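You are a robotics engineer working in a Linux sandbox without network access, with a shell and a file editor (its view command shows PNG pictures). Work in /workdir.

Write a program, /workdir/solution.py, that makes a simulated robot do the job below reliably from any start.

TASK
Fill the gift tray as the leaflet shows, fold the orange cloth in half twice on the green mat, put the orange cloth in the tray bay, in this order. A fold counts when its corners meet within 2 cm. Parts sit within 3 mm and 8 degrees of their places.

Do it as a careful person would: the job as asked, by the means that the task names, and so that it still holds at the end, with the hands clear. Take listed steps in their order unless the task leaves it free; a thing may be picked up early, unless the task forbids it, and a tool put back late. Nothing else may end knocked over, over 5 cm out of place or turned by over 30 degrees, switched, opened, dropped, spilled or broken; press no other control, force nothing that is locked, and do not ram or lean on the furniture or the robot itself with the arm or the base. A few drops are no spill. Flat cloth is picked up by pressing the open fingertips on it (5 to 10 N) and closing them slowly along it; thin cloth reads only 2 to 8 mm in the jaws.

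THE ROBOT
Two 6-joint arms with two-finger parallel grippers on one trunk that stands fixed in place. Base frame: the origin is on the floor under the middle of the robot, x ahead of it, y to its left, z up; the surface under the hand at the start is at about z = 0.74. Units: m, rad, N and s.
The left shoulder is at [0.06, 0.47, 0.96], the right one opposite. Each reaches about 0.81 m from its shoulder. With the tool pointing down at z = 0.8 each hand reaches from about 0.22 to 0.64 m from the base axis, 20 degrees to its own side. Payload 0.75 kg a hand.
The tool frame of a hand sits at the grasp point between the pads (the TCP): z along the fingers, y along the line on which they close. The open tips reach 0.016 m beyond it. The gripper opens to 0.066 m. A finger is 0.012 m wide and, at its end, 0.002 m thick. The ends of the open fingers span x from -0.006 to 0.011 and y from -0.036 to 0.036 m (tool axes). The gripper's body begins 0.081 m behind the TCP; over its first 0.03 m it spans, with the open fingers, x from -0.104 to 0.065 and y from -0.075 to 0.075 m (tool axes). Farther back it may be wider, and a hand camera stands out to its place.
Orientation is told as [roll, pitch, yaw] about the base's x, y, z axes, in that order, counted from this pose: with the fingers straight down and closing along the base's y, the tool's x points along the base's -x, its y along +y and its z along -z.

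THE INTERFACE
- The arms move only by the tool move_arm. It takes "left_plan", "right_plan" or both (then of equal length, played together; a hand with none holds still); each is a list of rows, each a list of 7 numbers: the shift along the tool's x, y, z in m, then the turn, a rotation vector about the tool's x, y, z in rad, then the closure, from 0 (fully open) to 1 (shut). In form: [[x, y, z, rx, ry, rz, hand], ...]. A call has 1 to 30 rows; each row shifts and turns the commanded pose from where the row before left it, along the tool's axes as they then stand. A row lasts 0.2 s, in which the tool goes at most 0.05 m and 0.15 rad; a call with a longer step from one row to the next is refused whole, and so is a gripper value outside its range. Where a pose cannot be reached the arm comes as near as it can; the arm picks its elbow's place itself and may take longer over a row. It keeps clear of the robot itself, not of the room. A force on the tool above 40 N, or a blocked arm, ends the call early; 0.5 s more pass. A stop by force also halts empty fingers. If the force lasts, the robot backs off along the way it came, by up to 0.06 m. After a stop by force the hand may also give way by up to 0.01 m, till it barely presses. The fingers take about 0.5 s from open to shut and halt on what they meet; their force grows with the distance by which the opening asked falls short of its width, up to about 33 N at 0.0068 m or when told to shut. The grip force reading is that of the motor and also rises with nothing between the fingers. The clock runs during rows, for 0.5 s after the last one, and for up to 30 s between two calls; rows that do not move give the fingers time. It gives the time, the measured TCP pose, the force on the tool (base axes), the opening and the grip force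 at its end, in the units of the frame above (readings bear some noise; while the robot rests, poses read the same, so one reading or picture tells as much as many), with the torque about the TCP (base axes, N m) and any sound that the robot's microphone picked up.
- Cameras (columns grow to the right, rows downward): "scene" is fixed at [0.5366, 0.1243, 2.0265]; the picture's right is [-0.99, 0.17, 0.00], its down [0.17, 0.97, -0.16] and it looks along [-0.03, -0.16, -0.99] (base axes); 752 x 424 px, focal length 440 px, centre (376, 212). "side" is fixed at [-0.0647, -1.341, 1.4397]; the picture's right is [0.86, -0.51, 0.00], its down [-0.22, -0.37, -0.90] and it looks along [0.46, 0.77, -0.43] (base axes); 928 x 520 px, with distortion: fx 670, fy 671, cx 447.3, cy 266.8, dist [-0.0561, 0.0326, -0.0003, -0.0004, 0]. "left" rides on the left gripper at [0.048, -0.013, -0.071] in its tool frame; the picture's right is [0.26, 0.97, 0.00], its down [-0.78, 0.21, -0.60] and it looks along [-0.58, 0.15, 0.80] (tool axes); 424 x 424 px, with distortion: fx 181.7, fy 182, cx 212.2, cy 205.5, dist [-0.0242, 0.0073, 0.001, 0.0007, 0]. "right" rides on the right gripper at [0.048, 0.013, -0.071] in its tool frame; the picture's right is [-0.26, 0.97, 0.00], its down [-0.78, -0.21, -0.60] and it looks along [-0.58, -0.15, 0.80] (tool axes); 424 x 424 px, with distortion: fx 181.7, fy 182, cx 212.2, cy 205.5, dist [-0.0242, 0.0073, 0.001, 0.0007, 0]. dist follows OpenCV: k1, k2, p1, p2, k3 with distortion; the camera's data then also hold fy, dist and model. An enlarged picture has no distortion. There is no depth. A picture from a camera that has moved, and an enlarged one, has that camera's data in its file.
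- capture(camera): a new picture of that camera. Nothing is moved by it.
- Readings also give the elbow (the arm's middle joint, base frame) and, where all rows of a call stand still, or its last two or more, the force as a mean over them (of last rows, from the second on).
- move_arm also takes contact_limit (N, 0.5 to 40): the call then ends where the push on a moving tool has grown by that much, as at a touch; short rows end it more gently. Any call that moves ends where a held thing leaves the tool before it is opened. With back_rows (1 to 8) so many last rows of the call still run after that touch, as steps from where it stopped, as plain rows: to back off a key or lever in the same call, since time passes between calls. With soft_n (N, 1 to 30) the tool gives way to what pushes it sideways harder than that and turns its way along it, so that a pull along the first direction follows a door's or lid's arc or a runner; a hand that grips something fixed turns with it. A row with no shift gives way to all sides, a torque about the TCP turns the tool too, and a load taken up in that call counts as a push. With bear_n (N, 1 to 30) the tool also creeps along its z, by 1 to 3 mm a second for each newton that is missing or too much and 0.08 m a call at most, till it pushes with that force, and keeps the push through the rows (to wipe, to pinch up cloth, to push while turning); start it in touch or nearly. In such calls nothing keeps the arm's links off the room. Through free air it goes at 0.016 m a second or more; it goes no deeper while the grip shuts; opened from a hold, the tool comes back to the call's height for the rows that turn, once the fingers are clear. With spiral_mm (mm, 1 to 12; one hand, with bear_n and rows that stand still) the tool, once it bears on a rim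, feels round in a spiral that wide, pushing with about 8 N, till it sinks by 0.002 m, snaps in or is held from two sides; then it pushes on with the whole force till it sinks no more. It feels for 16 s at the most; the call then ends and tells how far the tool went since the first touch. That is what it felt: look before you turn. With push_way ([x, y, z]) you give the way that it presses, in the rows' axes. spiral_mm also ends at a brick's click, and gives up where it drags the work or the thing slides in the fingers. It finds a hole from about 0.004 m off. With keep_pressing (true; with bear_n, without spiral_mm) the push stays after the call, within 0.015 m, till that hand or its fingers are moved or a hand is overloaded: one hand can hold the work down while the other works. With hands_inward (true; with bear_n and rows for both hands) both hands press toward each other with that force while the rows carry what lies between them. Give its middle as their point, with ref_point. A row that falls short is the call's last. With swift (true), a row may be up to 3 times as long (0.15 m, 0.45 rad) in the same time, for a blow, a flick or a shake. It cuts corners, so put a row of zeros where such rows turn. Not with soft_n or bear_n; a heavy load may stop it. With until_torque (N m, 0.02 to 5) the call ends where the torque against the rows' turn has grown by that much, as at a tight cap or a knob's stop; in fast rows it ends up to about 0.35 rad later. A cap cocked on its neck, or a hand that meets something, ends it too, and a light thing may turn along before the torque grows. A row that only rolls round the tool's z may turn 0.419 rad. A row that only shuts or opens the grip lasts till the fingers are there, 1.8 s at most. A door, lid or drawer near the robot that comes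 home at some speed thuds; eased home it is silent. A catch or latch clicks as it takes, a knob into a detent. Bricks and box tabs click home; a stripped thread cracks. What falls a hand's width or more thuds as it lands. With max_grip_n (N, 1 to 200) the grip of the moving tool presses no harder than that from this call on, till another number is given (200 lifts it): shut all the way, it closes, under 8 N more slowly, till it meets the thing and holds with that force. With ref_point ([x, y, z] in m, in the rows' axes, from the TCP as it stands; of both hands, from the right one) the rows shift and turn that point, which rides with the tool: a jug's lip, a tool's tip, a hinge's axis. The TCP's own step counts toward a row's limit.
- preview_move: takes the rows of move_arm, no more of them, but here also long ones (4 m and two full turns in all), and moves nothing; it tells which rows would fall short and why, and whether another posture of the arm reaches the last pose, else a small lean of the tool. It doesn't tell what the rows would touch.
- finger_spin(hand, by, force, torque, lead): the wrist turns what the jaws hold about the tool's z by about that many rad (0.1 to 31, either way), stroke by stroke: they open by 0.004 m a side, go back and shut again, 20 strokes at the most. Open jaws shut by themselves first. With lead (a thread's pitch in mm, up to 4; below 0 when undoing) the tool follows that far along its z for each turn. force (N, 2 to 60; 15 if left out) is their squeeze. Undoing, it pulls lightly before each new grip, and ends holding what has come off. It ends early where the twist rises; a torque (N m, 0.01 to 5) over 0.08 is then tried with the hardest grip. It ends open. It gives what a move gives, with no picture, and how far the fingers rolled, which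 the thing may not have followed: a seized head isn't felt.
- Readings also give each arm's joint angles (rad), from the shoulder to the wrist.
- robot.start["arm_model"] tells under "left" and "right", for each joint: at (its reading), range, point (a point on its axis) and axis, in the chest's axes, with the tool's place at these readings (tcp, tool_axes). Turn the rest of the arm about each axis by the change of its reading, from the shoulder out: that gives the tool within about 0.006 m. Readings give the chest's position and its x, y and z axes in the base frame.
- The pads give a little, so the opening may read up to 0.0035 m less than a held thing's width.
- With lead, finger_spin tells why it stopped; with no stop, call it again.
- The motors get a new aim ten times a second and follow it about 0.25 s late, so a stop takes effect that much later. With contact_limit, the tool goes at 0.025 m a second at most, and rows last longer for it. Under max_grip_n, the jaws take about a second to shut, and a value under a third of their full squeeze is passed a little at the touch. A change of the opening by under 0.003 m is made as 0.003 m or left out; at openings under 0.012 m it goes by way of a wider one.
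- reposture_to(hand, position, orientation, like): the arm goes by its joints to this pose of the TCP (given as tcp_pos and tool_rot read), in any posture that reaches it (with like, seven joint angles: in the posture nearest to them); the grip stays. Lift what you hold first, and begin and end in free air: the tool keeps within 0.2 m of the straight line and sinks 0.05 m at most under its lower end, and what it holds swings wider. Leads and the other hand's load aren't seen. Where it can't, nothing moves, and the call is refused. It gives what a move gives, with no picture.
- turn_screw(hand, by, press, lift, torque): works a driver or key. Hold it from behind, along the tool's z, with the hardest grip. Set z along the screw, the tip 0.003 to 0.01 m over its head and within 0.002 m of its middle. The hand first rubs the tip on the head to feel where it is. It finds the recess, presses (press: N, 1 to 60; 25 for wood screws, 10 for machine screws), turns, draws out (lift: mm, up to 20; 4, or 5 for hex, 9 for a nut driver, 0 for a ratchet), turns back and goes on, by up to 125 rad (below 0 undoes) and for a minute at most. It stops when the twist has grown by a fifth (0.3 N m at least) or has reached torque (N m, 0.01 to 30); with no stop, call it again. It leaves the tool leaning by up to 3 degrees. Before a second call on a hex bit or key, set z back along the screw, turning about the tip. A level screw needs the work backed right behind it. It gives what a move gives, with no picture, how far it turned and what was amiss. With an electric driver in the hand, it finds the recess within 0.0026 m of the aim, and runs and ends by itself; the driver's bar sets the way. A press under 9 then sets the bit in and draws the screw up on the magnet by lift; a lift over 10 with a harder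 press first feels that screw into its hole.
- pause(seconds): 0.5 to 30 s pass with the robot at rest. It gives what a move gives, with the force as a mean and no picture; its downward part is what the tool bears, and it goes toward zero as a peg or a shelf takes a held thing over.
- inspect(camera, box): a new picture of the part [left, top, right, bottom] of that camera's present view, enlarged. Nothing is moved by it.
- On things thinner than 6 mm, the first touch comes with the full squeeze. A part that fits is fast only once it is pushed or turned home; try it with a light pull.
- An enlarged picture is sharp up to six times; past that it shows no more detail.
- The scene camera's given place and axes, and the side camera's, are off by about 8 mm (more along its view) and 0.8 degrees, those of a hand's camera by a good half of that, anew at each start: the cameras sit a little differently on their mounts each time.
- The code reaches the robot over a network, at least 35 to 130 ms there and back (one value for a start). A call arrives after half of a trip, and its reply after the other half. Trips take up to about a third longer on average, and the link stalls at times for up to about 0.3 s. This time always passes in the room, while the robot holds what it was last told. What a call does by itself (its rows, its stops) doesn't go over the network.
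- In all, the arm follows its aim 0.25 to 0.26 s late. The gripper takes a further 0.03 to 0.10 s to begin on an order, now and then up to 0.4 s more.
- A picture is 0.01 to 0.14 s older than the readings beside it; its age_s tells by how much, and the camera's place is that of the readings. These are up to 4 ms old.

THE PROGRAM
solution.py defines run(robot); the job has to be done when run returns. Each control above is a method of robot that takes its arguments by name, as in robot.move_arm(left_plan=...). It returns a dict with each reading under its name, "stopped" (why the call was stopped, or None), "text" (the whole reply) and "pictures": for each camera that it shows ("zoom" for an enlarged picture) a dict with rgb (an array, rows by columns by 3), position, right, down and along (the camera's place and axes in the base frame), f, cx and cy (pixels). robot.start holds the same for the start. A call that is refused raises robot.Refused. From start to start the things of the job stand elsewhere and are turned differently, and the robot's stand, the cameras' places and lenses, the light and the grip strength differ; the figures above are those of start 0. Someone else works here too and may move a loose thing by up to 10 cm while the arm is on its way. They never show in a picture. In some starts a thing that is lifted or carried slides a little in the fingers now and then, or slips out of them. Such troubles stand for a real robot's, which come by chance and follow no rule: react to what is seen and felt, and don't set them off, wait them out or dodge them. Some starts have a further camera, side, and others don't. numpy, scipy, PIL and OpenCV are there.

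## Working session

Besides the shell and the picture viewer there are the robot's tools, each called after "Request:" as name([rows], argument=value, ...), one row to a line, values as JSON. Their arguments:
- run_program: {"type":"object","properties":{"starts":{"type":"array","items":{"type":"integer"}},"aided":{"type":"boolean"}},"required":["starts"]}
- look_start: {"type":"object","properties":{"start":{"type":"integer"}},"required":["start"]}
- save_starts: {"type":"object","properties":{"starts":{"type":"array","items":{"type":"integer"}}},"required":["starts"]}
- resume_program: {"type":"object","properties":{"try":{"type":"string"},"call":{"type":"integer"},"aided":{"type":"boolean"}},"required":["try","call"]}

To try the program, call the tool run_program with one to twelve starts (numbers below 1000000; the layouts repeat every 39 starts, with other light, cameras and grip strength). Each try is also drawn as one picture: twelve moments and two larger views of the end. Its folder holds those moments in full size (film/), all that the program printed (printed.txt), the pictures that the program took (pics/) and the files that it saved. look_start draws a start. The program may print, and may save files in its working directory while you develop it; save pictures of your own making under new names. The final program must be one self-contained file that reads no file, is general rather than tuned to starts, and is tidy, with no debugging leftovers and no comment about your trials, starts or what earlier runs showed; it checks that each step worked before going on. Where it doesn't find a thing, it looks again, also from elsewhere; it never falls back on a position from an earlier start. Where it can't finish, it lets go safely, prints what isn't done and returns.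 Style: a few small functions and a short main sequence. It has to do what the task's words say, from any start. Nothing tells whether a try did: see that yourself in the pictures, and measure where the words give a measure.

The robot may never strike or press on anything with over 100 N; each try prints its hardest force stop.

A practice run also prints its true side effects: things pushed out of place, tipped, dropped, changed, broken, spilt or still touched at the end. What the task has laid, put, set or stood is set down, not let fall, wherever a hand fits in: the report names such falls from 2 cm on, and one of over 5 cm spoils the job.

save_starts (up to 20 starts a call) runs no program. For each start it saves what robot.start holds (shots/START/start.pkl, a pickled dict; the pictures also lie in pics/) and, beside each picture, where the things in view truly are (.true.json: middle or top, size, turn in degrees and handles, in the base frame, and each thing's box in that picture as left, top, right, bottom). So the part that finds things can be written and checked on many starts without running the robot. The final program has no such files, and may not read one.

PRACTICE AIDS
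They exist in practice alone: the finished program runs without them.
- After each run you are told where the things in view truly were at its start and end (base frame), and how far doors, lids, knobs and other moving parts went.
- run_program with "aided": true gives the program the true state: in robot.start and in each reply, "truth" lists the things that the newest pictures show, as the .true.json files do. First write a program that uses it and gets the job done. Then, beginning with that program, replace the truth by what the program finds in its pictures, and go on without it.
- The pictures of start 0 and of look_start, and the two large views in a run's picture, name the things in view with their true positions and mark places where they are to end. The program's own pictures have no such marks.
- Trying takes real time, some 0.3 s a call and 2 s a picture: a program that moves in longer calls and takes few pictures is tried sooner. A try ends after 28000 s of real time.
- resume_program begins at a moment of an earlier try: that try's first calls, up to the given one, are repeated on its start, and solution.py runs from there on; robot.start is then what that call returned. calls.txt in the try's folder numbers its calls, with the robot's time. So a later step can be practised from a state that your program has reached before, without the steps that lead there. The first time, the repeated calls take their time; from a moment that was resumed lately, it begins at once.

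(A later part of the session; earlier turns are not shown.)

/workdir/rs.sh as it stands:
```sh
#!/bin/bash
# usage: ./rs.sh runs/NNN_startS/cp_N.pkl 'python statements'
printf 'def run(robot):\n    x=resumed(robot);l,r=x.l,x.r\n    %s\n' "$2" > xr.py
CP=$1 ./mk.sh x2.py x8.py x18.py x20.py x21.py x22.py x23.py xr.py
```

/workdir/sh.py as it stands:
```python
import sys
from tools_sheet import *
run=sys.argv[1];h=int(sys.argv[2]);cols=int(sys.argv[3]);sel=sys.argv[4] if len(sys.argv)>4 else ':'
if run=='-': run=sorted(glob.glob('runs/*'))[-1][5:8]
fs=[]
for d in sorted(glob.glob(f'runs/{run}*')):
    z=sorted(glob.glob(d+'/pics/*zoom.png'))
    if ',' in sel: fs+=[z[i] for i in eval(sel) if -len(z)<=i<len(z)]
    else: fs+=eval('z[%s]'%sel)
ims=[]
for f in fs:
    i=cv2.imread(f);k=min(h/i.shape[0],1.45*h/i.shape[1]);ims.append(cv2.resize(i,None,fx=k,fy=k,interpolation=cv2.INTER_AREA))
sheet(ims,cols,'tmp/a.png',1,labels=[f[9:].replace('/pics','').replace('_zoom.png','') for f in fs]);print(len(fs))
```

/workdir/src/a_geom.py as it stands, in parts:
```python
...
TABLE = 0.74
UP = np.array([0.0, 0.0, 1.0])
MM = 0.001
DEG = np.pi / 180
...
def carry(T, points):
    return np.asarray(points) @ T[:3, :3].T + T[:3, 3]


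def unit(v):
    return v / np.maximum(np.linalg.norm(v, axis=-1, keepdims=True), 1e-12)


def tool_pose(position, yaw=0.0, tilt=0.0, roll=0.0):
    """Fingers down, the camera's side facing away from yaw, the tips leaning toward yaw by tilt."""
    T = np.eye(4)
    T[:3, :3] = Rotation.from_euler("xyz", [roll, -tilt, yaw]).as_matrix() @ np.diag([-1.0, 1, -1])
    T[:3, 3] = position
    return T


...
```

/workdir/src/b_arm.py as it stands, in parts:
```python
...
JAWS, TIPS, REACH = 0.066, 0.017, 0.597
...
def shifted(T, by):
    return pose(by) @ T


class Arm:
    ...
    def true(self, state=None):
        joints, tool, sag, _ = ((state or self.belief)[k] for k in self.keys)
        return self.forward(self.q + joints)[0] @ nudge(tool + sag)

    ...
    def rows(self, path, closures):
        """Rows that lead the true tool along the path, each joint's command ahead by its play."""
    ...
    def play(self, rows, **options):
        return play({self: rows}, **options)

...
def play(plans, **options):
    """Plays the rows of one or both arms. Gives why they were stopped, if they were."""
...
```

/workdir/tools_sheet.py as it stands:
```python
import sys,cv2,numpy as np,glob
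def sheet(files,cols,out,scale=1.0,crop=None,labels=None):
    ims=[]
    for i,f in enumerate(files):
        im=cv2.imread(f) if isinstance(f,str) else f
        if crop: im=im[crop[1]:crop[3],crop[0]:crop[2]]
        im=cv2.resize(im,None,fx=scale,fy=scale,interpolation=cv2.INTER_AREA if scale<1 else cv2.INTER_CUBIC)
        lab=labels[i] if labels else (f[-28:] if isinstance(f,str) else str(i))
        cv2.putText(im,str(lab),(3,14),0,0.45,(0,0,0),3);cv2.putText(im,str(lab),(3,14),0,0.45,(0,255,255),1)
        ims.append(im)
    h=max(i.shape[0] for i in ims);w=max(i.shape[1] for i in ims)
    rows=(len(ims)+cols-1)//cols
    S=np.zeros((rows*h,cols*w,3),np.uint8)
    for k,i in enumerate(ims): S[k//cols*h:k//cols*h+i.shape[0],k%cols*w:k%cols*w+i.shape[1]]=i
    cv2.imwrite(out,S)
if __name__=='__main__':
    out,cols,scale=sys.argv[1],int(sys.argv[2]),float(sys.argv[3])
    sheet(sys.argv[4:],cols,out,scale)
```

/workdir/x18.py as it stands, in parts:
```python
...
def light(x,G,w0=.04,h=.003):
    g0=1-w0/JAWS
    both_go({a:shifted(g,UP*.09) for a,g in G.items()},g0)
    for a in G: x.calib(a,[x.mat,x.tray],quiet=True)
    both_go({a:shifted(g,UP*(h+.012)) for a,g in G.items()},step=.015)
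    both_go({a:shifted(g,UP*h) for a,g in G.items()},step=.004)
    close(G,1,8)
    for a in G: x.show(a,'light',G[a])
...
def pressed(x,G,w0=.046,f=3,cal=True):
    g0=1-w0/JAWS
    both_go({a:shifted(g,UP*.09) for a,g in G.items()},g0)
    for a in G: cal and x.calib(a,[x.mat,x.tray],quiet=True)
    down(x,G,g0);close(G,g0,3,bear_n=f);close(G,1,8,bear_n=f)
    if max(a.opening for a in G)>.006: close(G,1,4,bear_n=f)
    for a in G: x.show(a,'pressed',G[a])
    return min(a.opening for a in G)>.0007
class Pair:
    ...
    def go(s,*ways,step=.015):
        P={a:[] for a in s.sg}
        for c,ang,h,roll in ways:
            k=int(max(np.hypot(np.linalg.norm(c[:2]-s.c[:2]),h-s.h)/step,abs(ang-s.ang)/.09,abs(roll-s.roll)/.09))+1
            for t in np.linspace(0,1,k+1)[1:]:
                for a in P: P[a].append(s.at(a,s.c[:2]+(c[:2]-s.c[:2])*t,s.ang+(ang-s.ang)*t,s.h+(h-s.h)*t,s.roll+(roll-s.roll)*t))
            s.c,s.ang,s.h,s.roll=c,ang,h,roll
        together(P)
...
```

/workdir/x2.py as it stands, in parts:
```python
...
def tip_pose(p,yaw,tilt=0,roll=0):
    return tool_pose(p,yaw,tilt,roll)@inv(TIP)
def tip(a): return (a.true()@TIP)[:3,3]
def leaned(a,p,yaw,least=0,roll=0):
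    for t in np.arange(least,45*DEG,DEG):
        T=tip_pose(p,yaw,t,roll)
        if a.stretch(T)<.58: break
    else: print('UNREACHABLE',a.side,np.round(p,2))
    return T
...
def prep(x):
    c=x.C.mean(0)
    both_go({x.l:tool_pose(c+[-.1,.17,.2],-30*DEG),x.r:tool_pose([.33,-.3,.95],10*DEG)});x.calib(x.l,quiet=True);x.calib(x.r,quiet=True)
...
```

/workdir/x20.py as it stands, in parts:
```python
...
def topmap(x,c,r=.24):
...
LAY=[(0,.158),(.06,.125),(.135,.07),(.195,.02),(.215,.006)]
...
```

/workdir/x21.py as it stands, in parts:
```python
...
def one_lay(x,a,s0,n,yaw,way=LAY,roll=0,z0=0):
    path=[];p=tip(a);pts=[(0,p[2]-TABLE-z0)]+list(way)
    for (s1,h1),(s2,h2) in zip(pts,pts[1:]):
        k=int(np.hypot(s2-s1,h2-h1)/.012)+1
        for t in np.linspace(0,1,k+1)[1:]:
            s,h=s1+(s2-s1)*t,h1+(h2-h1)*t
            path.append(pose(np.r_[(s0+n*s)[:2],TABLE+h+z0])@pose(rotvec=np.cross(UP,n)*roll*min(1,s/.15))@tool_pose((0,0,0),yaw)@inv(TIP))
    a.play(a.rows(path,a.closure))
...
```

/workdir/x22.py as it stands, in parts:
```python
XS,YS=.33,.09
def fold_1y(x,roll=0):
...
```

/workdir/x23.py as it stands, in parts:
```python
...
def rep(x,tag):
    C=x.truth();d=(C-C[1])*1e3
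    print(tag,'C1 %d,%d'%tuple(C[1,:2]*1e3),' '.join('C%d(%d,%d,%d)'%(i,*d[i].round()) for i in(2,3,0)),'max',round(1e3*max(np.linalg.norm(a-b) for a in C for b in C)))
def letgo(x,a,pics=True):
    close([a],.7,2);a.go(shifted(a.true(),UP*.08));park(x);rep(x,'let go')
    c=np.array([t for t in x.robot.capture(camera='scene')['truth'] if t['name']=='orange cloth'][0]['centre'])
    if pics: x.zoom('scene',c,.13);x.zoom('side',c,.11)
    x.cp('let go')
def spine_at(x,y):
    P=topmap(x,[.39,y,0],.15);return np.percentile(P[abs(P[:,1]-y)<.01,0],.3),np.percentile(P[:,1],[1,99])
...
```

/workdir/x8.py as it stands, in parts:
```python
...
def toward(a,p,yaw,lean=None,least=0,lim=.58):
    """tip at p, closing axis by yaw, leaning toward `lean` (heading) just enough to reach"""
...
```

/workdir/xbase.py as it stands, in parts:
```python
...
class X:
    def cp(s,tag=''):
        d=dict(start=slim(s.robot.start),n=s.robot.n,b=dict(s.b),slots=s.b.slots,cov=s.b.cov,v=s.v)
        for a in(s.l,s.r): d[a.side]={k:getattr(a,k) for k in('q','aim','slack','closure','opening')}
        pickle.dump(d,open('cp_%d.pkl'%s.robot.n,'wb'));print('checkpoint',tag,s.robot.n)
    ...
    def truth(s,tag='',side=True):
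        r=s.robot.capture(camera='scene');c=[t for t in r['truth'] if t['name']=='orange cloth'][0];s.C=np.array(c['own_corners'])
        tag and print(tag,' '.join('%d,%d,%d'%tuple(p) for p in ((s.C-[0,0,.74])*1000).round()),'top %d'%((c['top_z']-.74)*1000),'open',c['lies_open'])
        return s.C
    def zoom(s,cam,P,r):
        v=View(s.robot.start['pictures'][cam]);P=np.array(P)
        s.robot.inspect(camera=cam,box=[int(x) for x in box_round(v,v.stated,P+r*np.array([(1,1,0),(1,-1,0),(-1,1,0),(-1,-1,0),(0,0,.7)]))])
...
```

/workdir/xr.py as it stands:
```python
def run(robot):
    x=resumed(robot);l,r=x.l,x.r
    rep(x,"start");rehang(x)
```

View /workdir/tmp/a.png

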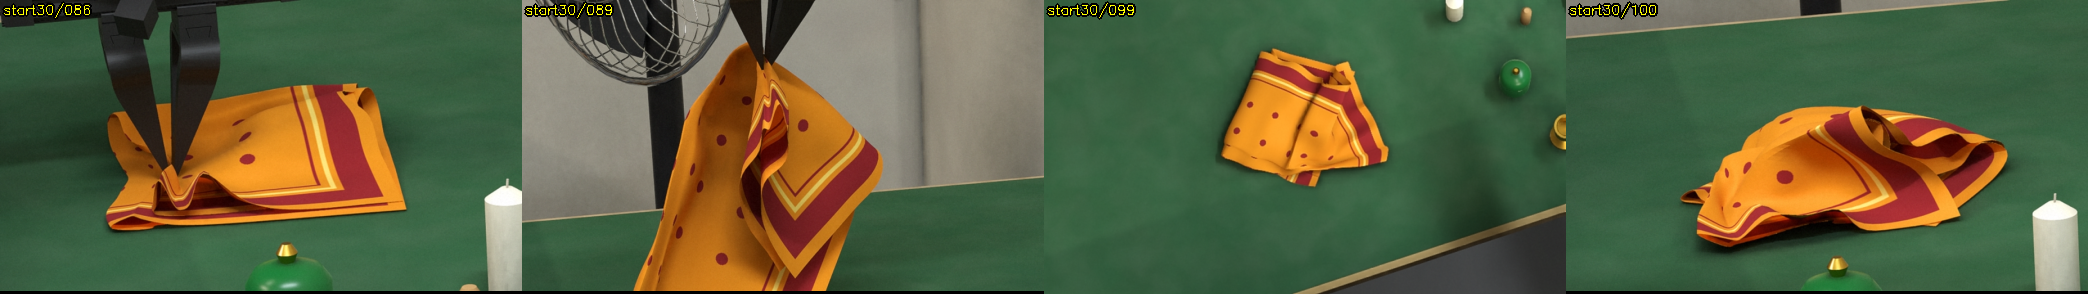

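```bash
cd /workdir && cat >> x23.py <<'EOF'
def corner_O(x):
    P=topmap(x,[.39,.0,0],.15);d=unit(np.array([-1.,1,0]));k=P@d>np.percentile(P@d,99.7);return P[k].mean(0),d
def path_to(a,ways,yaw,step=.012,roll=0):
    p=tip(a);path=[]
    for q in ways:
        q=np.array(q,float)+UP*TABLE
        path+=[toward(a,p+(q-p)*t,yaw) for t in np.linspace(0,1,int(np.linalg.norm(q-p)/step)+2)[1:]];p=q
    a.play(a.rows(path,a.closure))
def by_corner(x,inside=.02,w0=.06):
    r=x.r;O,d=corner_O(x);p=O-d*inside;print('O',O.round(3));yaw=135*DEG-np.pi*0
    yaw=-45*DEG
    pressed(x,{r:toward(r,p,yaw)},w0,2);rep(x,'pinched');x.zoom('side',p+[.05,-.05,0],.11);x.cp('pinched')
    p=tip(r)*(1,1,0);path_to(r,[p-d*.03+UP*.1,p-d*.1+UP*.18,p-d*.19+UP*.25],yaw);rep(x,'hung');x.zoom('side',tip(r)-UP*.12,.17);x.cp('hung')
    path_to(r,[p-d*.19+UP*.22,p-d*.11+UP*.16,p-d*.04+UP*.08,p+d*.0+UP*.02,p+d*.02+UP*.008],yaw);rep(x,'laid');letgo(x,r)
def rolled(x,t=.5,w0=.05,inside=.008,roll=8,H=.19,f=3):
    r=x.r;B=np.r_[x.v['ends'][1][:2],TABLE];_,(y0,y1)=spine_at(x,B[1]+.06);y=y0+(y1-y0)*t;xs,_=spine_at(x,y)
    G=leaned(r,[xs+inside,y,TABLE+w0/2*np.sin(roll*DEG)],90*DEG,0,-roll*DEG);print('finger heights',[carry(G,[0,s*w0/2,TIPS]).round(4) for s in(1,-1)])
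    pressed(x,{r:G},w0,f);rep(x,'pinched');x.zoom('side',[xs+.06,y,TABLE],.11);x.cp('pinched')
    p=tip(r);r.play(r.rows([leaned(r,p+np.array([.12*s**1.5,0,H*s]),90*DEG) for s in np.linspace(0,1,16)[1:]],1));rep(x,'hung');x.zoom('side',tip(r)-UP*.07,.13);x.cp('hung')
    n=np.array([-1.,0,0]);s0=np.array([XS+.215,y-.02,0]);r.go(tip_pose(s0+UP*(TABLE+H),90*DEG))
    one_lay(x,r,s0,n,90*DEG,LAY);rep(x,'laid');letgo(x,r)
EOF
./rs.sh runs/040_start30/cp_58.pkl 'by_corner(x)'
```

```text
(no output)
```

Request:
resume_program(try="040_start30", call=58, aided=true)

```text
start 30: the program ran to its end; ended at 123 s after 21 calls; force stops 0; side effects: none; picture: runs/043_start30/film.png
truly, at the start (base frame, m): incense stand middle [0.526, -0.207, 0.757], turned -169.0 degrees; blue powder jar middle [0.605, -0.418, 0.765], turned 145.0 degrees; brass bell middle [0.572, -0.301, 0.779], turned 139.0 degrees; green powder jar middle [0.358, -0.265, 0.765], turned -14.0 degrees; brass candlestick middle [0.279, -0.298, 0.763], turned -128.0 degrees; white candle middle [0.461, -0.225, 0.765], turned -2.0 degrees; stubby incense stick middle [0.427, -0.302, 0.758], turned 3.0 degrees; orange cloth middle [0.439, 0.009, 0.742], its own corners [[0.257, 0.16, 0.74], [0.282, -0.168, 0.74], [0.621, -0.144, 0.74], [0.596, 0.185, 0.74]], 100% lying open; green mat top [0.547, -0.18, 0.74], turned -90.0 degrees; tray bay top [0.365, -0.485, 0.745], turned -90.0 degrees; red-lined gift tray middle [0.396, -0.485, 0.752], turned -90.0 degrees; leaflet middle [0.768, -0.468, 0.873], turned -82.0 degrees
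truly, at the end (base frame, m): incense stand middle [0.526, -0.207, 0.757], turned -169.0 degrees; blue powder jar middle [0.605, -0.418, 0.765], turned 145.0 degrees; brass bell middle [0.572, -0.301, 0.779], turned 139.0 degrees; green powder jar middle [0.358, -0.265, 0.765], turned -14.0 degrees; brass candlestick middle [0.279, -0.298, 0.763], turned -128.0 degrees; white candle middle [0.461, -0.225, 0.765], turned -2.0 degrees; stubby incense stick middle [0.427, -0.302, 0.758], turned 3.0 degrees; orange cloth middle [0.381, 0.047, 0.756], its own corners [[0.44, -0.029, 0.74], [0.47, 0.032, 0.752], [0.469, -0.015, 0.74], [0.453, -0.009, 0.746]], 18% lying open; green mat top [0.547, -0.18, 0.74], turned -90.0 degrees; tray bay top [0.365, -0.485, 0.745], turned -90.0 degrees; floor fan vanes middle [0.447, 0.684, 0.99], turned to 0.0 degrees (shut 0.0, open 180.0); red-lined gift tray middle [0.396, -0.485, 0.752], turned -90.0 degrees
truly, parts that move: floor fan vanes turns from 0 (shut) to 180 (open) degrees: 0 at the start, 0 to 0 on the way, 0 at the end
O [0.33  0.081 0.74 ]
pressed r t=103 miss [3.3 1.4 0.3] [-0.8  0.  -0.2] Fz 6.0 w 0.0021 29.5 
pinched C1 451,-75 C2(1,-9,2) C3(-3,17,-3) C0(-2,11,-2) max 27
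checkpoint pinched 67
hung C1 536,-55 C2(-3,-80,1) C3(-3,-70,33) C0(-16,-81,38) max 91
checkpoint hung 70
laid C1 471,31 C2(-5,-51,-9) C3(-21,-45,-1) C0(-34,-65,-6) max 74
let go C1 470,32 C2(-1,-47,-12) C3(-17,-41,-6) C0(-30,-61,-12) max 69
checkpoint let go 79
```

```bash
cd /workdir && python3 sh.py - 330 4 "(-4,-3,-2,-1)"; cp tmp/a.png tmp/b.png; ./rs.sh runs/040_start30/cp_58.pkl 'rolled(x)'
```

```text
4
```

Request:
resume_program(try="040_start30", call=58, aided=true)

```text
start 30: the program ran to its end; ended at 129 s after 23 calls; force stops 0; side effects: none; picture: runs/044_start30/film.png
truly, at the start (base frame, m): incense stand middle [0.526, -0.207, 0.757], turned -169.0 degrees; blue powder jar middle [0.605, -0.418, 0.765], turned 145.0 degrees; brass bell middle [0.572, -0.301, 0.779], turned 139.0 degrees; green powder jar middle [0.358, -0.265, 0.765], turned -14.0 degrees; brass candlestick middle [0.279, -0.298, 0.763], turned -128.0 degrees; white candle middle [0.461, -0.225, 0.765], turned -2.0 degrees; stubby incense stick middle [0.427, -0.302, 0.758], turned 3.0 degrees; orange cloth middle [0.439, 0.009, 0.742], its own corners [[0.257, 0.16, 0.74], [0.282, -0.168, 0.74], [0.621, -0.144, 0.74], [0.596, 0.185, 0.74]], 100% lying open; green mat top [0.547, -0.18, 0.74], turned -90.0 degrees; tray bay top [0.365, -0.485, 0.745], turned -90.0 degrees; red-lined gift tray middle [0.396, -0.485, 0.752], turned -90.0 degrees; leaflet middle [0.768, -0.468, 0.873], turned -82.0 degrees
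truly, at the end (base frame, m): incense stand middle [0.526, -0.207, 0.757], turned -169.0 degrees; blue powder jar middle [0.605, -0.418, 0.765], turned 145.0 degrees; brass bell middle [0.572, -0.301, 0.779], turned 139.0 degrees; green powder jar middle [0.358, -0.265, 0.765], turned -14.0 degrees; brass candlestick middle [0.279, -0.298, 0.763], turned -128.0 degrees; white candle middle [0.461, -0.225, 0.765], turned -2.0 degrees; stubby incense stick middle [0.427, -0.302, 0.758], turned 3.0 degrees; orange cloth middle [0.385, 0.002, 0.744], its own corners [[0.465, -0.072, 0.742], [0.454, -0.08, 0.74], [0.458, -0.089, 0.741], [0.459, -0.065, 0.741]], 23% lying open; green mat top [0.547, -0.18, 0.74], turned -90.0 degrees; tray bay top [0.365, -0.485, 0.745], turned -90.0 degrees; floor fan vanes middle [0.447, 0.684, 0.99], turned to 0.0 degrees (shut 0.0, open 180.0); red-lined gift tray middle [0.396, -0.485, 0.752], turned -90.0 degrees
truly, parts that move: floor fan vanes turns from 0 (shut) to 180 (open) degrees: 0 at the start, 0 to 0 on the way, 0 at the end
finger heights [array([0.3012, 0.0022, 0.74  ]), array([0.3508, 0.0022, 0.747 ])]
pressed r t=110 miss [-0.3  1.3 -3.9] [ 0.4 -0.1 -0.3] Fz 7.7 w 0.0 15.6 
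pinched C1 452,-80 C2(2,-12,1) C3(2,16,1) C0(5,3,1) max 28
checkpoint pinched 68
hung C1 452,-80 C2(2,-11,1) C3(3,14,1) C0(6,3,1) max 25
checkpoint hung 71
laid C1 452,-81 C2(2,-10,1) C3(2,15,1) C0(5,4,1) max 25
let go C1 454,-80 C2(4,-9,1) C3(5,15,1) C0(11,8,2) max 24
checkpoint let go 81
```

```bash
cd /workdir && python3 sh.py - 330 4 "(-4,-3,-2,-1)"; cat > stack.py <<'EOF'
import cv2,numpy as np,sys
ims=[cv2.imread(f) for f in sys.argv[1:]];W=max(i.shape[1] for i in ims)
cv2.imwrite('tmp/a.png',np.vstack([np.pad(i,((0,0),(0,W-i.shape[1]),(0,0))) for i in ims]))
EOF
python3 stack.py tmp/b.png tmp/a.png
```

```text
4
```

View /workdir/tmp/a.png

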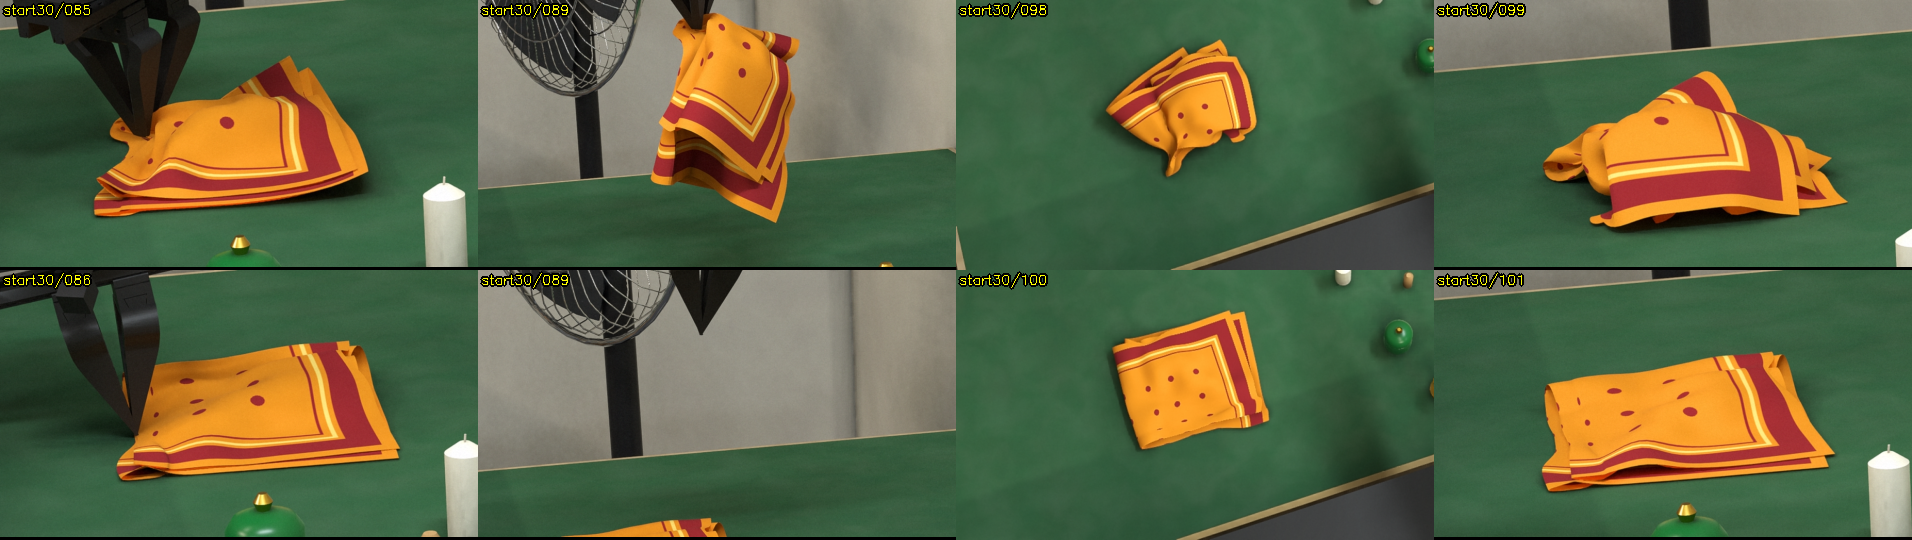

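```bash
cd /workdir && cat > x24.py <<'EOF'
def fin2(x,w0=.036):
    l=x.l;A,B=(np.r_[p[:2],TABLE] for p in x.v['ends'])
    l.go(tool_pose([.33,.1,.92],-60*DEG));light(x,{l:leaned(l,B,-90*DEG)},w0,.002)
    x.v['sw']=(0,0,.004,0);x.cp('fin')
    return l.opening>.0007
def sw2(x,*ways,tag=True):
    l=x.l;A,B=(np.r_[p[:2],TABLE] for p in x.v['ends']);O=(A+B)/2;R=np.linalg.norm(A-B)/2;path=[]
    for w in ways:
        w=np.array([w[0]*DEG,w[1]*MM,w[2]*MM,w[3]*DEG]);s=np.array(x.v['sw'])
        k=int(max(np.linalg.norm((w-s)[:3]*(R,1,1))/.011,abs(w[0]+w[3]-s[0]-s[3])/.09))+1
        for t in np.linspace(0,1,k+1)[1:]:
            a,dr,h,ld=s+(w-s)*t;rr=np.sqrt((R+dr)**2-(h-.008)**2)
            path.append(toward(l,O+rr*np.array([np.sin(a),-np.cos(a),0])+UP*h,-90*DEG+a+ld,-90*DEG+min(a,60*DEG)))
        x.v['sw']=tuple(w)
    l.play(l.rows(path,1))
    if tag: rep(x,str(ways[-1]))
def rep(x,tag):
    C=x.truth();d=(C-C[0])*1e3
    print(tag,'C0 %d,%d'%tuple(C[0,:2]*1e3),' '.join('C%d(%d,%d,%d)'%(i,*d[i].round()) for i in(3,2,1)),'max',round(1e3*max(np.linalg.norm(a-b) for a in C for b in C)))
def by_loop(x,t=.5,w0=.05,inside=.012,f=2,H=.07,mode='pressed'):
    r=x.r;P=topmap(x,[.39,YS+.08,0],.15);x0,x1=np.percentile(P[:,0],[2,98]);px=x0+(x1-x0)*t;y0=np.percentile(P[abs(P[:,0]-px)<.01,1],.3)
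    G=leaned(r,[px,y0+inside,TABLE],0);print('loop',round(px,3),round(y0,3),'pitch',round(np.arccos(-G[2,2])/DEG))
    if mode=='pressed': pressed(x,{r:G},w0,f)
    else: light(x,{r:G},w0,.001)
    rep(x,'pinched');x.zoom('side',[px,y0+.05,TABLE],.11);x.cp('pinched')
    p=tip(r);G=r.true();r.go(shifted(G,UP*H),step=.012);rep(x,'lifted');x.zoom('side',[px,y0+.03,TABLE+.02],.11)
    r.go(shifted(G,UP*H+[0,-.08,0]),step=.012);rep(x,'dragged');r.go(shifted(G,UP*.006+[0,-.13,0]),step=.012);rep(x,'laid');letgo(x,r)
EOF
sed -i 's/x23.py xr.py/x23.py x24.py xr.py/' rs.sh
sed -i 's/^XS,YS=.33,.09/XS,YS=.32,.04/' x22.py
cat > xr.py <<'EOF'
def run(robot):
    x=X(robot);l,r=x.l,x.r;prep(x)
    if not fold_1y(x): return
    if not fin2(x): return
    sw2(x,(18,0,40,0),(162,0,40,0),(180,0,8,0));letgo(x,l);by_loop(x)
EOF
./mk.sh x2.py x8.py x18.py x20.py x21.py x22.py x23.py x24.py xr.py
```

```text
(no output)
```

Request:
run_program(starts=[30,20], aided=true)

```text
start 30: the program ran to its end; ended at 107 s after 72 calls; force stops 0; side effects: none; picture: runs/045_start30/film.png
truly, at the start (base frame, m): incense stand middle [0.526, -0.207, 0.757], turned -169.0 degrees; blue powder jar middle [0.605, -0.418, 0.765], turned 145.0 degrees; brass bell middle [0.572, -0.301, 0.779], turned 139.0 degrees; green powder jar middle [0.358, -0.265, 0.765], turned -14.0 degrees; brass candlestick middle [0.279, -0.298, 0.763], turned -128.0 degrees; white candle middle [0.461, -0.225, 0.765], turned -2.0 degrees; stubby incense stick middle [0.427, -0.302, 0.758], turned 3.0 degrees; orange cloth middle [0.439, 0.009, 0.742], its own corners [[0.257, 0.16, 0.74], [0.282, -0.168, 0.74], [0.621, -0.144, 0.74], [0.596, 0.185, 0.74]], 100% lying open; green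 mat top [0.547, -0.18, 0.74], turned -90.0 degrees; tray bay top [0.365, -0.485, 0.745], turned -90.0 degrees; red-lined gift tray middle [0.396, -0.485, 0.752], turned -90.0 degrees; leaflet middle [0.768, -0.468, 0.873], turned -82.0 degrees
truly, at the end (base frame, m): incense stand middle [0.526, -0.207, 0.757], turned -169.0 degrees; blue powder jar middle [0.605, -0.418, 0.765], turned 145.0 degrees; brass bell middle [0.572, -0.301, 0.779], turned 139.0 degrees; green powder jar middle [0.358, -0.265, 0.765], turned -14.0 degrees; brass candlestick middle [0.279, -0.298, 0.763], turned -128.0 degrees; white candle middle [0.461, -0.225, 0.765], turned -2.0 degrees; stubby incense stick middle [0.427, -0.302, 0.758], turned 3.0 degrees; orange cloth middle [0.377, -0.017, 0.746], its own corners [[0.455, 0.065, 0.74], [0.436, 0.051, 0.753], [0.441, 0.058, 0.745], [0.448, 0.068, 0.741]], 20% lying open; green mat top [0.547, -0.18, 0.74], turned -90.0 degrees; tray bay top [0.365, -0.485, 0.745], turned -90.0 degrees; floor fan vanes middle [0.447, 0.684, 0.99], turned to 0.0 degrees (shut 0.0, open 180.0); red-lined gift tray middle [0.396, -0.485, 0.752], turned -90.0 degrees
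truly, parts that move: floor fan vanes turns from 0 (shut) to 180 (open) degrees: 0 at the start, 0 to 0 on the way, 0 at the end
start 257,160,0 282,-168,0 621,-144,0 596,185,0 top 17 open 1.0
tuck l t=14 miss [ 1.9 -4.6  1. ] [-0.2 -0.7  0.2] Fz 6.7 w 0.0069 1.0 
pressed l t=32 miss [ 1.   1.6 -0.1] [-0.2  0.1 -0.3] Fz 6.1 w 0.0015 33.2 
pressed r t=32 miss [ 0.1 -0.9 -1. ] [ 0.4  0.6 -0.7] Fz 5.8 w 0.0015 33.3 
checkpoint laid1 26
fold1 460,204,0 448,-133,0 461,-133,0 458,205,1 top 16 open 0.45
FOLD1 (-2,1,-1) (13,0,0)
checkpoint fold1 33
light l t=60 miss [2.4 0.5 2.2] [-0.2 -0.3 -0.2] Fz 4.3 w 0.0018 33.0 
checkpoint fin 39
(180, 0, 8, 0) C0 459,202 C3(-9,6,1) C2(-9,-19,3) C1(-18,-14,1) max 25
let go C0 459,202 C3(-9,6,1) C2(-9,-16,5) C1(-22,1,3) max 22
checkpoint let go 49
loop 0.385 0.044 pitch 23
pressed r t=93 miss [3.6 6.5 2.4] [-0.9 -0.8  0.1] Fz 5.1 w 0.0018 33.1 
pinched C0 459,190 C3(-8,5,1) C2(-11,-13,5) C1(-18,-17,17) max 30
checkpoint pinched 58
lifted C0 457,171 C3(-9,4,0) C2(-12,-9,1) C1(-19,-13,5) max 24
dragged C0 455,96 C3(-10,5,0) C2(-16,1,12) C1(-27,4,23) max 36
laid C0 454,67 C3(-8,3,1) C2(-13,-8,6) C1(-18,-16,12) max 27
let go C0 455,65 C3(-7,3,1) C2(-14,-7,5) C1(-19,-14,13) max 27
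checkpoint let go 72

start 20: the program ran to its end; ended at 104 s after 72 calls; force stops 0; side effects: none; picture: runs/045_start20/film.png
truly, at the start (base frame, m): incense stand middle [0.441, -0.216, 0.757], turned 123.0 degrees; blue powder jar middle [0.556, -0.294, 0.765], turned 106.0 degrees; brass bell middle [0.447, -0.288, 0.779], turned -110.0 degrees; green powder jar middle [0.585, -0.22, 0.765], turned -39.0 degrees; brass candlestick middle [0.362, -0.216, 0.763], turned 79.0 degrees; white candle middle [0.36, -0.303, 0.765], turned -97.0 degrees; stubby incense stick middle [0.3, -0.198, 0.758], turned -62.0 degrees; orange cloth middle [0.436, 0.045, 0.742], its own corners [[0.227, 0.156, 0.74], [0.318, -0.161, 0.74], [0.645, -0.068, 0.74], [0.554, 0.25, 0.74]], 100% lying open; green mat top [0.547, -0.18, 0.74], turned -90.0 degrees; tray bay top [0.365, -0.485, 0.745], turned -90.0 degrees; red-lined gift tray middle [0.396, -0.485, 0.752], turned -90.0 degrees
truly, at the end (base frame, m): incense stand middle [0.441, -0.216, 0.757], turned 123.0 degrees; blue powder jar middle [0.556, -0.294, 0.765], turned 106.0 degrees; brass bell middle [0.447, -0.288, 0.779], turned -110.0 degrees; green powder jar middle [0.585, -0.22, 0.765], turned -39.0 degrees; brass candlestick middle [0.362, -0.216, 0.763], turned 79.0 degrees; white candle middle [0.36, -0.303, 0.765], turned -97.0 degrees; stubby incense stick middle [0.3, -0.198, 0.758], turned -62.0 degrees; orange cloth middle [0.375, -0.014, 0.745], its own corners [[0.456, 0.059, 0.74], [0.447, 0.052, 0.743], [0.434, 0.08, 0.741], [0.46, 0.052, 0.745]], 21% lying open; green mat top [0.547, -0.18, 0.74], turned -90.0 degrees; tray bay top [0.365, -0.485, 0.745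], turned -90.0 degrees; floor fan vanes middle [0.447, 0.684, 0.99], turned to 0.0 degrees (shut 0.0, open 180.0); red-lined gift tray middle [0.396, -0.485, 0.752], turned -90.0 degrees
truly, parts that move: floor fan vanes turns from 0 (shut) to 180 (open) degrees: 0 at the start, 0 to 0 on the way, 0 at the end
start 227,156,0 318,-161,0 645,-68,0 554,250,0 top 17 open 1.0
tuck l t=12 miss [ 4.2 -2.   0.2] [-0.7 -0.7  0.3] Fz 7.5 w 0.008 0.6 
pressed l t=32 miss [ 1.9  1.2 -0. ] [-0.3  0.   0.7] Fz 3.4 w 0.0016 24.1 
pressed r t=32 miss [6.3 2.3 1. ] [ 1.8 -0.5 -0. ] Fz 6.6 w 0.0016 24.1 
checkpoint laid1 26
fold1 451,208,0 444,-127,0 455,-129,0 452,208,1 top 14 open 0.45
FOLD1 (1,0,-1) (11,-2,0)
checkpoint fold1 33
light l t=62 miss [3.1 0.4 1. ] [-0.3 -0.3 -0.1] Fz 3.3 w 0.0018 9.2 
checkpoint fin 39
(180, 0, 8, 0) C0 451,204 C3(-2,2,1) C2(-33,29,0) C1(-9,-5,1) max 44
let go C0 451,205 C3(-2,1,0) C2(-32,29,0) C1(-11,1,1) max 43
checkpoint let go 49
loop 0.378 0.044 pitch 22
pressed r t=92 miss [-0.   1.9  1.7] [-0.4  0.2  0.2] Fz 6.3 w 0.002 23.0 
pinched C0 450,187 C3(1,-1,1) C2(-29,26,0) C1(-14,-7,3) max 40
checkpoint pinched 58
lifted C0 450,166 C3(2,-3,1) C2(-26,25,0) C1(-13,-7,2) max 40
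dragged C0 452,85 C3(3,-4,1) C2(-24,24,0) C1(-9,-5,8) max 39
laid C0 454,61 C3(5,-8,2) C2(-22,19,2) C1(-8,-9,2) max 38
let go C0 456,59 C3(4,-7,5) C2(-22,21,1) C1(-9,-7,3) max 38
checkpoint let go 72
```

```bash
cd /workdir && python3 sh.py - 300 4 "(2,4,5,7,8,10,11)"; ls runs/045*/pics | grep zoom | tr '\n' ' '
```

```text
10
019_zoom.json 019_zoom.png 038_zoom.json 038_zoom.png 039_zoom.json 039_zoom.png 058_zoom.json 058_zoom.png 059_zoom.json 059_zoom.png 060_zoom.json 060_zoom.png 070_zoom.json 070_zoom.png 073_zoom.json 073_zoom.png 084_zoom.json 084_zoom.png 085_zoom.json 085_zoom.png 020_zoom.json 020_zoom.png 039_zoom.json 039_zoom.png 040_zoom.json 040_zoom.png 059_zoom.json 059_zoom.png 060_zoom.json 060_zoom.png 061_zoom.json 061_zoom.png 071_zoom.json 071_zoom.png 074_zoom.json 074_zoom.png 085_zoom.json 085_zoom.png 086_zoom.json 086_zoom.png 
```

```bash
cd /workdir && python3 sh.py - 300 5 "(4,5,6,7,9)"
```

```text
10
```

View /workdir/tmp/a.png

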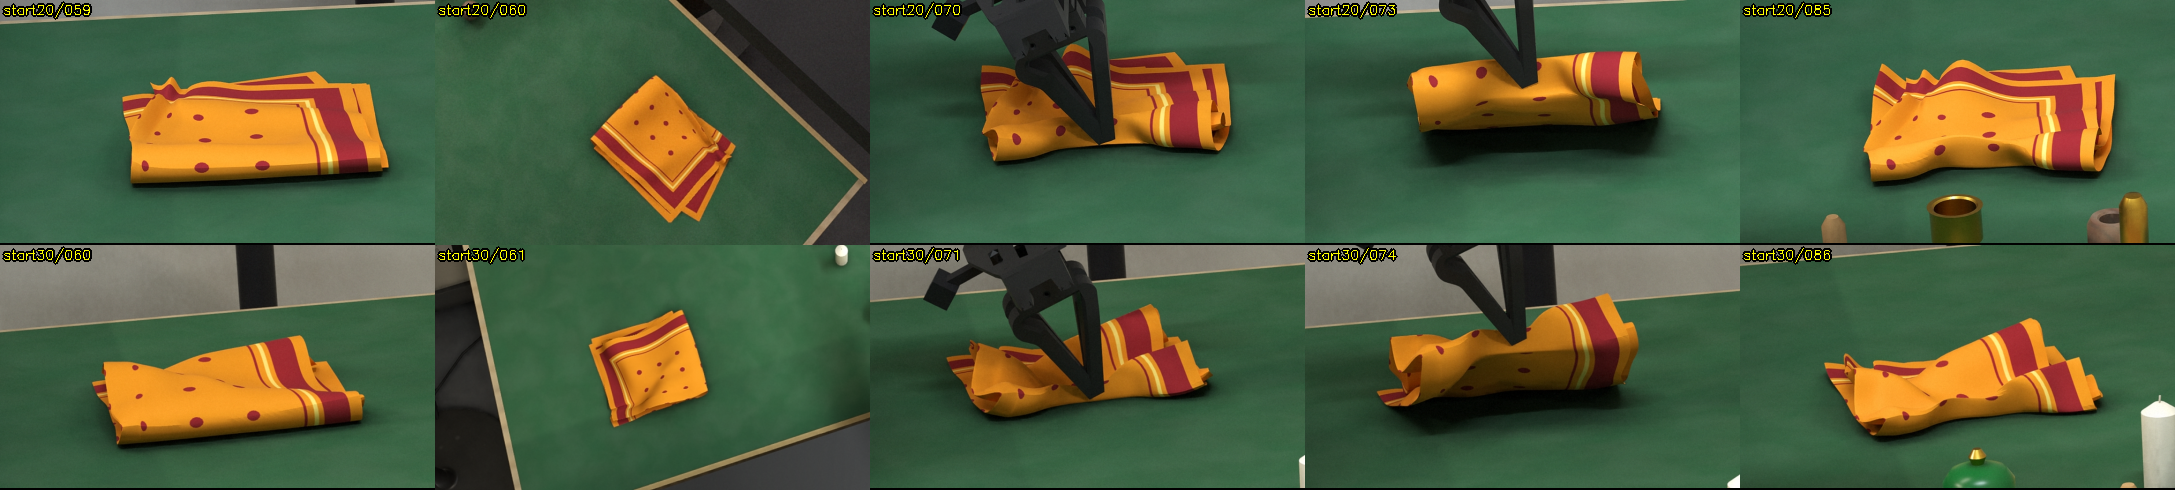

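```bash
cd /workdir && ./rs.sh runs/045_start20/cp_39.pkl 'sw2(x,(18,0,40,0),tag=False)
    for a in (60,90,110,130,150,165): sw2(x,(a,0,40,0));x.zoom("side",[.42,.04,.76],.13)
    sw2(x,(180,0,8,0));x.zoom("side",[.42,.08,.76],.13)'
```

```text
(no output)
```

Request:
resume_program(try="045_start20", call=39, aided=true)

```text
start 20: the program ran to its end; ended at 78 s after 22 calls; force stops 0; side effects: gift cloth is still touched; picture: runs/046_start20/film.png
truly, at the start (base frame, m): incense stand middle [0.441, -0.216, 0.757], turned 123.0 degrees; blue powder jar middle [0.556, -0.294, 0.765], turned 106.0 degrees; brass bell middle [0.447, -0.288, 0.779], turned -110.0 degrees; green powder jar middle [0.585, -0.22, 0.765], turned -39.0 degrees; brass candlestick middle [0.362, -0.216, 0.763], turned 79.0 degrees; white candle middle [0.36, -0.303, 0.765], turned -97.0 degrees; stubby incense stick middle [0.3, -0.198, 0.758], turned -62.0 degrees; orange cloth middle [0.436, 0.045, 0.742], its own corners [[0.227, 0.156, 0.74], [0.318, -0.161, 0.74], [0.645, -0.068, 0.74], [0.554, 0.25, 0.74]], 100% lying open; green mat top [0.547, -0.18, 0.74], turned -90.0 degrees; tray bay top [0.365, -0.485, 0.745], turned -90.0 degrees; red-lined gift tray middle [0.396, -0.485, 0.752], turned -90.0 degrees
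truly, at the end (base frame, m): incense stand middle [0.441, -0.216, 0.757], turned 123.0 degrees; blue powder jar middle [0.556, -0.294, 0.765], turned 106.0 degrees; brass bell middle [0.447, -0.288, 0.779], turned -110.0 degrees; green powder jar middle [0.585, -0.22, 0.765], turned -39.0 degrees; brass candlestick middle [0.362, -0.216, 0.763], turned 79.0 degrees; white candle middle [0.36, -0.303, 0.765], turned -97.0 degrees; stubby incense stick middle [0.3, -0.198, 0.758], turned -62.0 degrees; orange cloth middle [0.371, 0.131, 0.747], its own corners [[0.45, 0.206, 0.74], [0.438, 0.206, 0.741], [0.418, 0.233, 0.74], [0.447, 0.208, 0.74]], 24% lying open; green mat top [0.547, -0.18, 0.74], turned -90.0 degrees; tray bay top [0.365, -0.485, 0.745], turned -90.0 degrees; red-lined gift tray middle [0.396, -0.485, 0.752], turned -90.0 degrees
truly, parts that move: floor fan vanes turns from 0 (shut) to 180 (open) degrees: 0 at the start, 0 to 0 on the way, 0 at the end
(60, 0, 40, 0) C0 452,202 C3(2,-2,0) C2(0,-335,10) C1(-24,-331,12) max 335
(90, 0, 40, 0) C0 452,203 C3(2,-2,0) C2(63,-247,0) C1(28,-272,0) max 273
(110, 0, 40, 0) C0 452,203 C3(1,-1,0) C2(76,-175,0) C1(58,-206,0) max 214
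(130, 0, 40, 0) C0 452,203 C3(1,-1,0) C2(70,-108,1) C1(61,-144,0) max 156
(150, 0, 40, 0) C0 451,204 C3(1,-1,0) C2(40,-46,1) C1(43,-81,0) max 92
(165, 0, 40, 0) C0 451,205 C3(-1,1,0) C2(3,-7,2) C1(17,-41,0) max 46
(180, 0, 8, 0) C0 450,206 C3(-3,2,0) C2(-32,26,1) C1(-11,-1,1) max 41
```

```bash
cd /workdir && python3 sh.py - 340 4 "-7:"
```

```text
7
```

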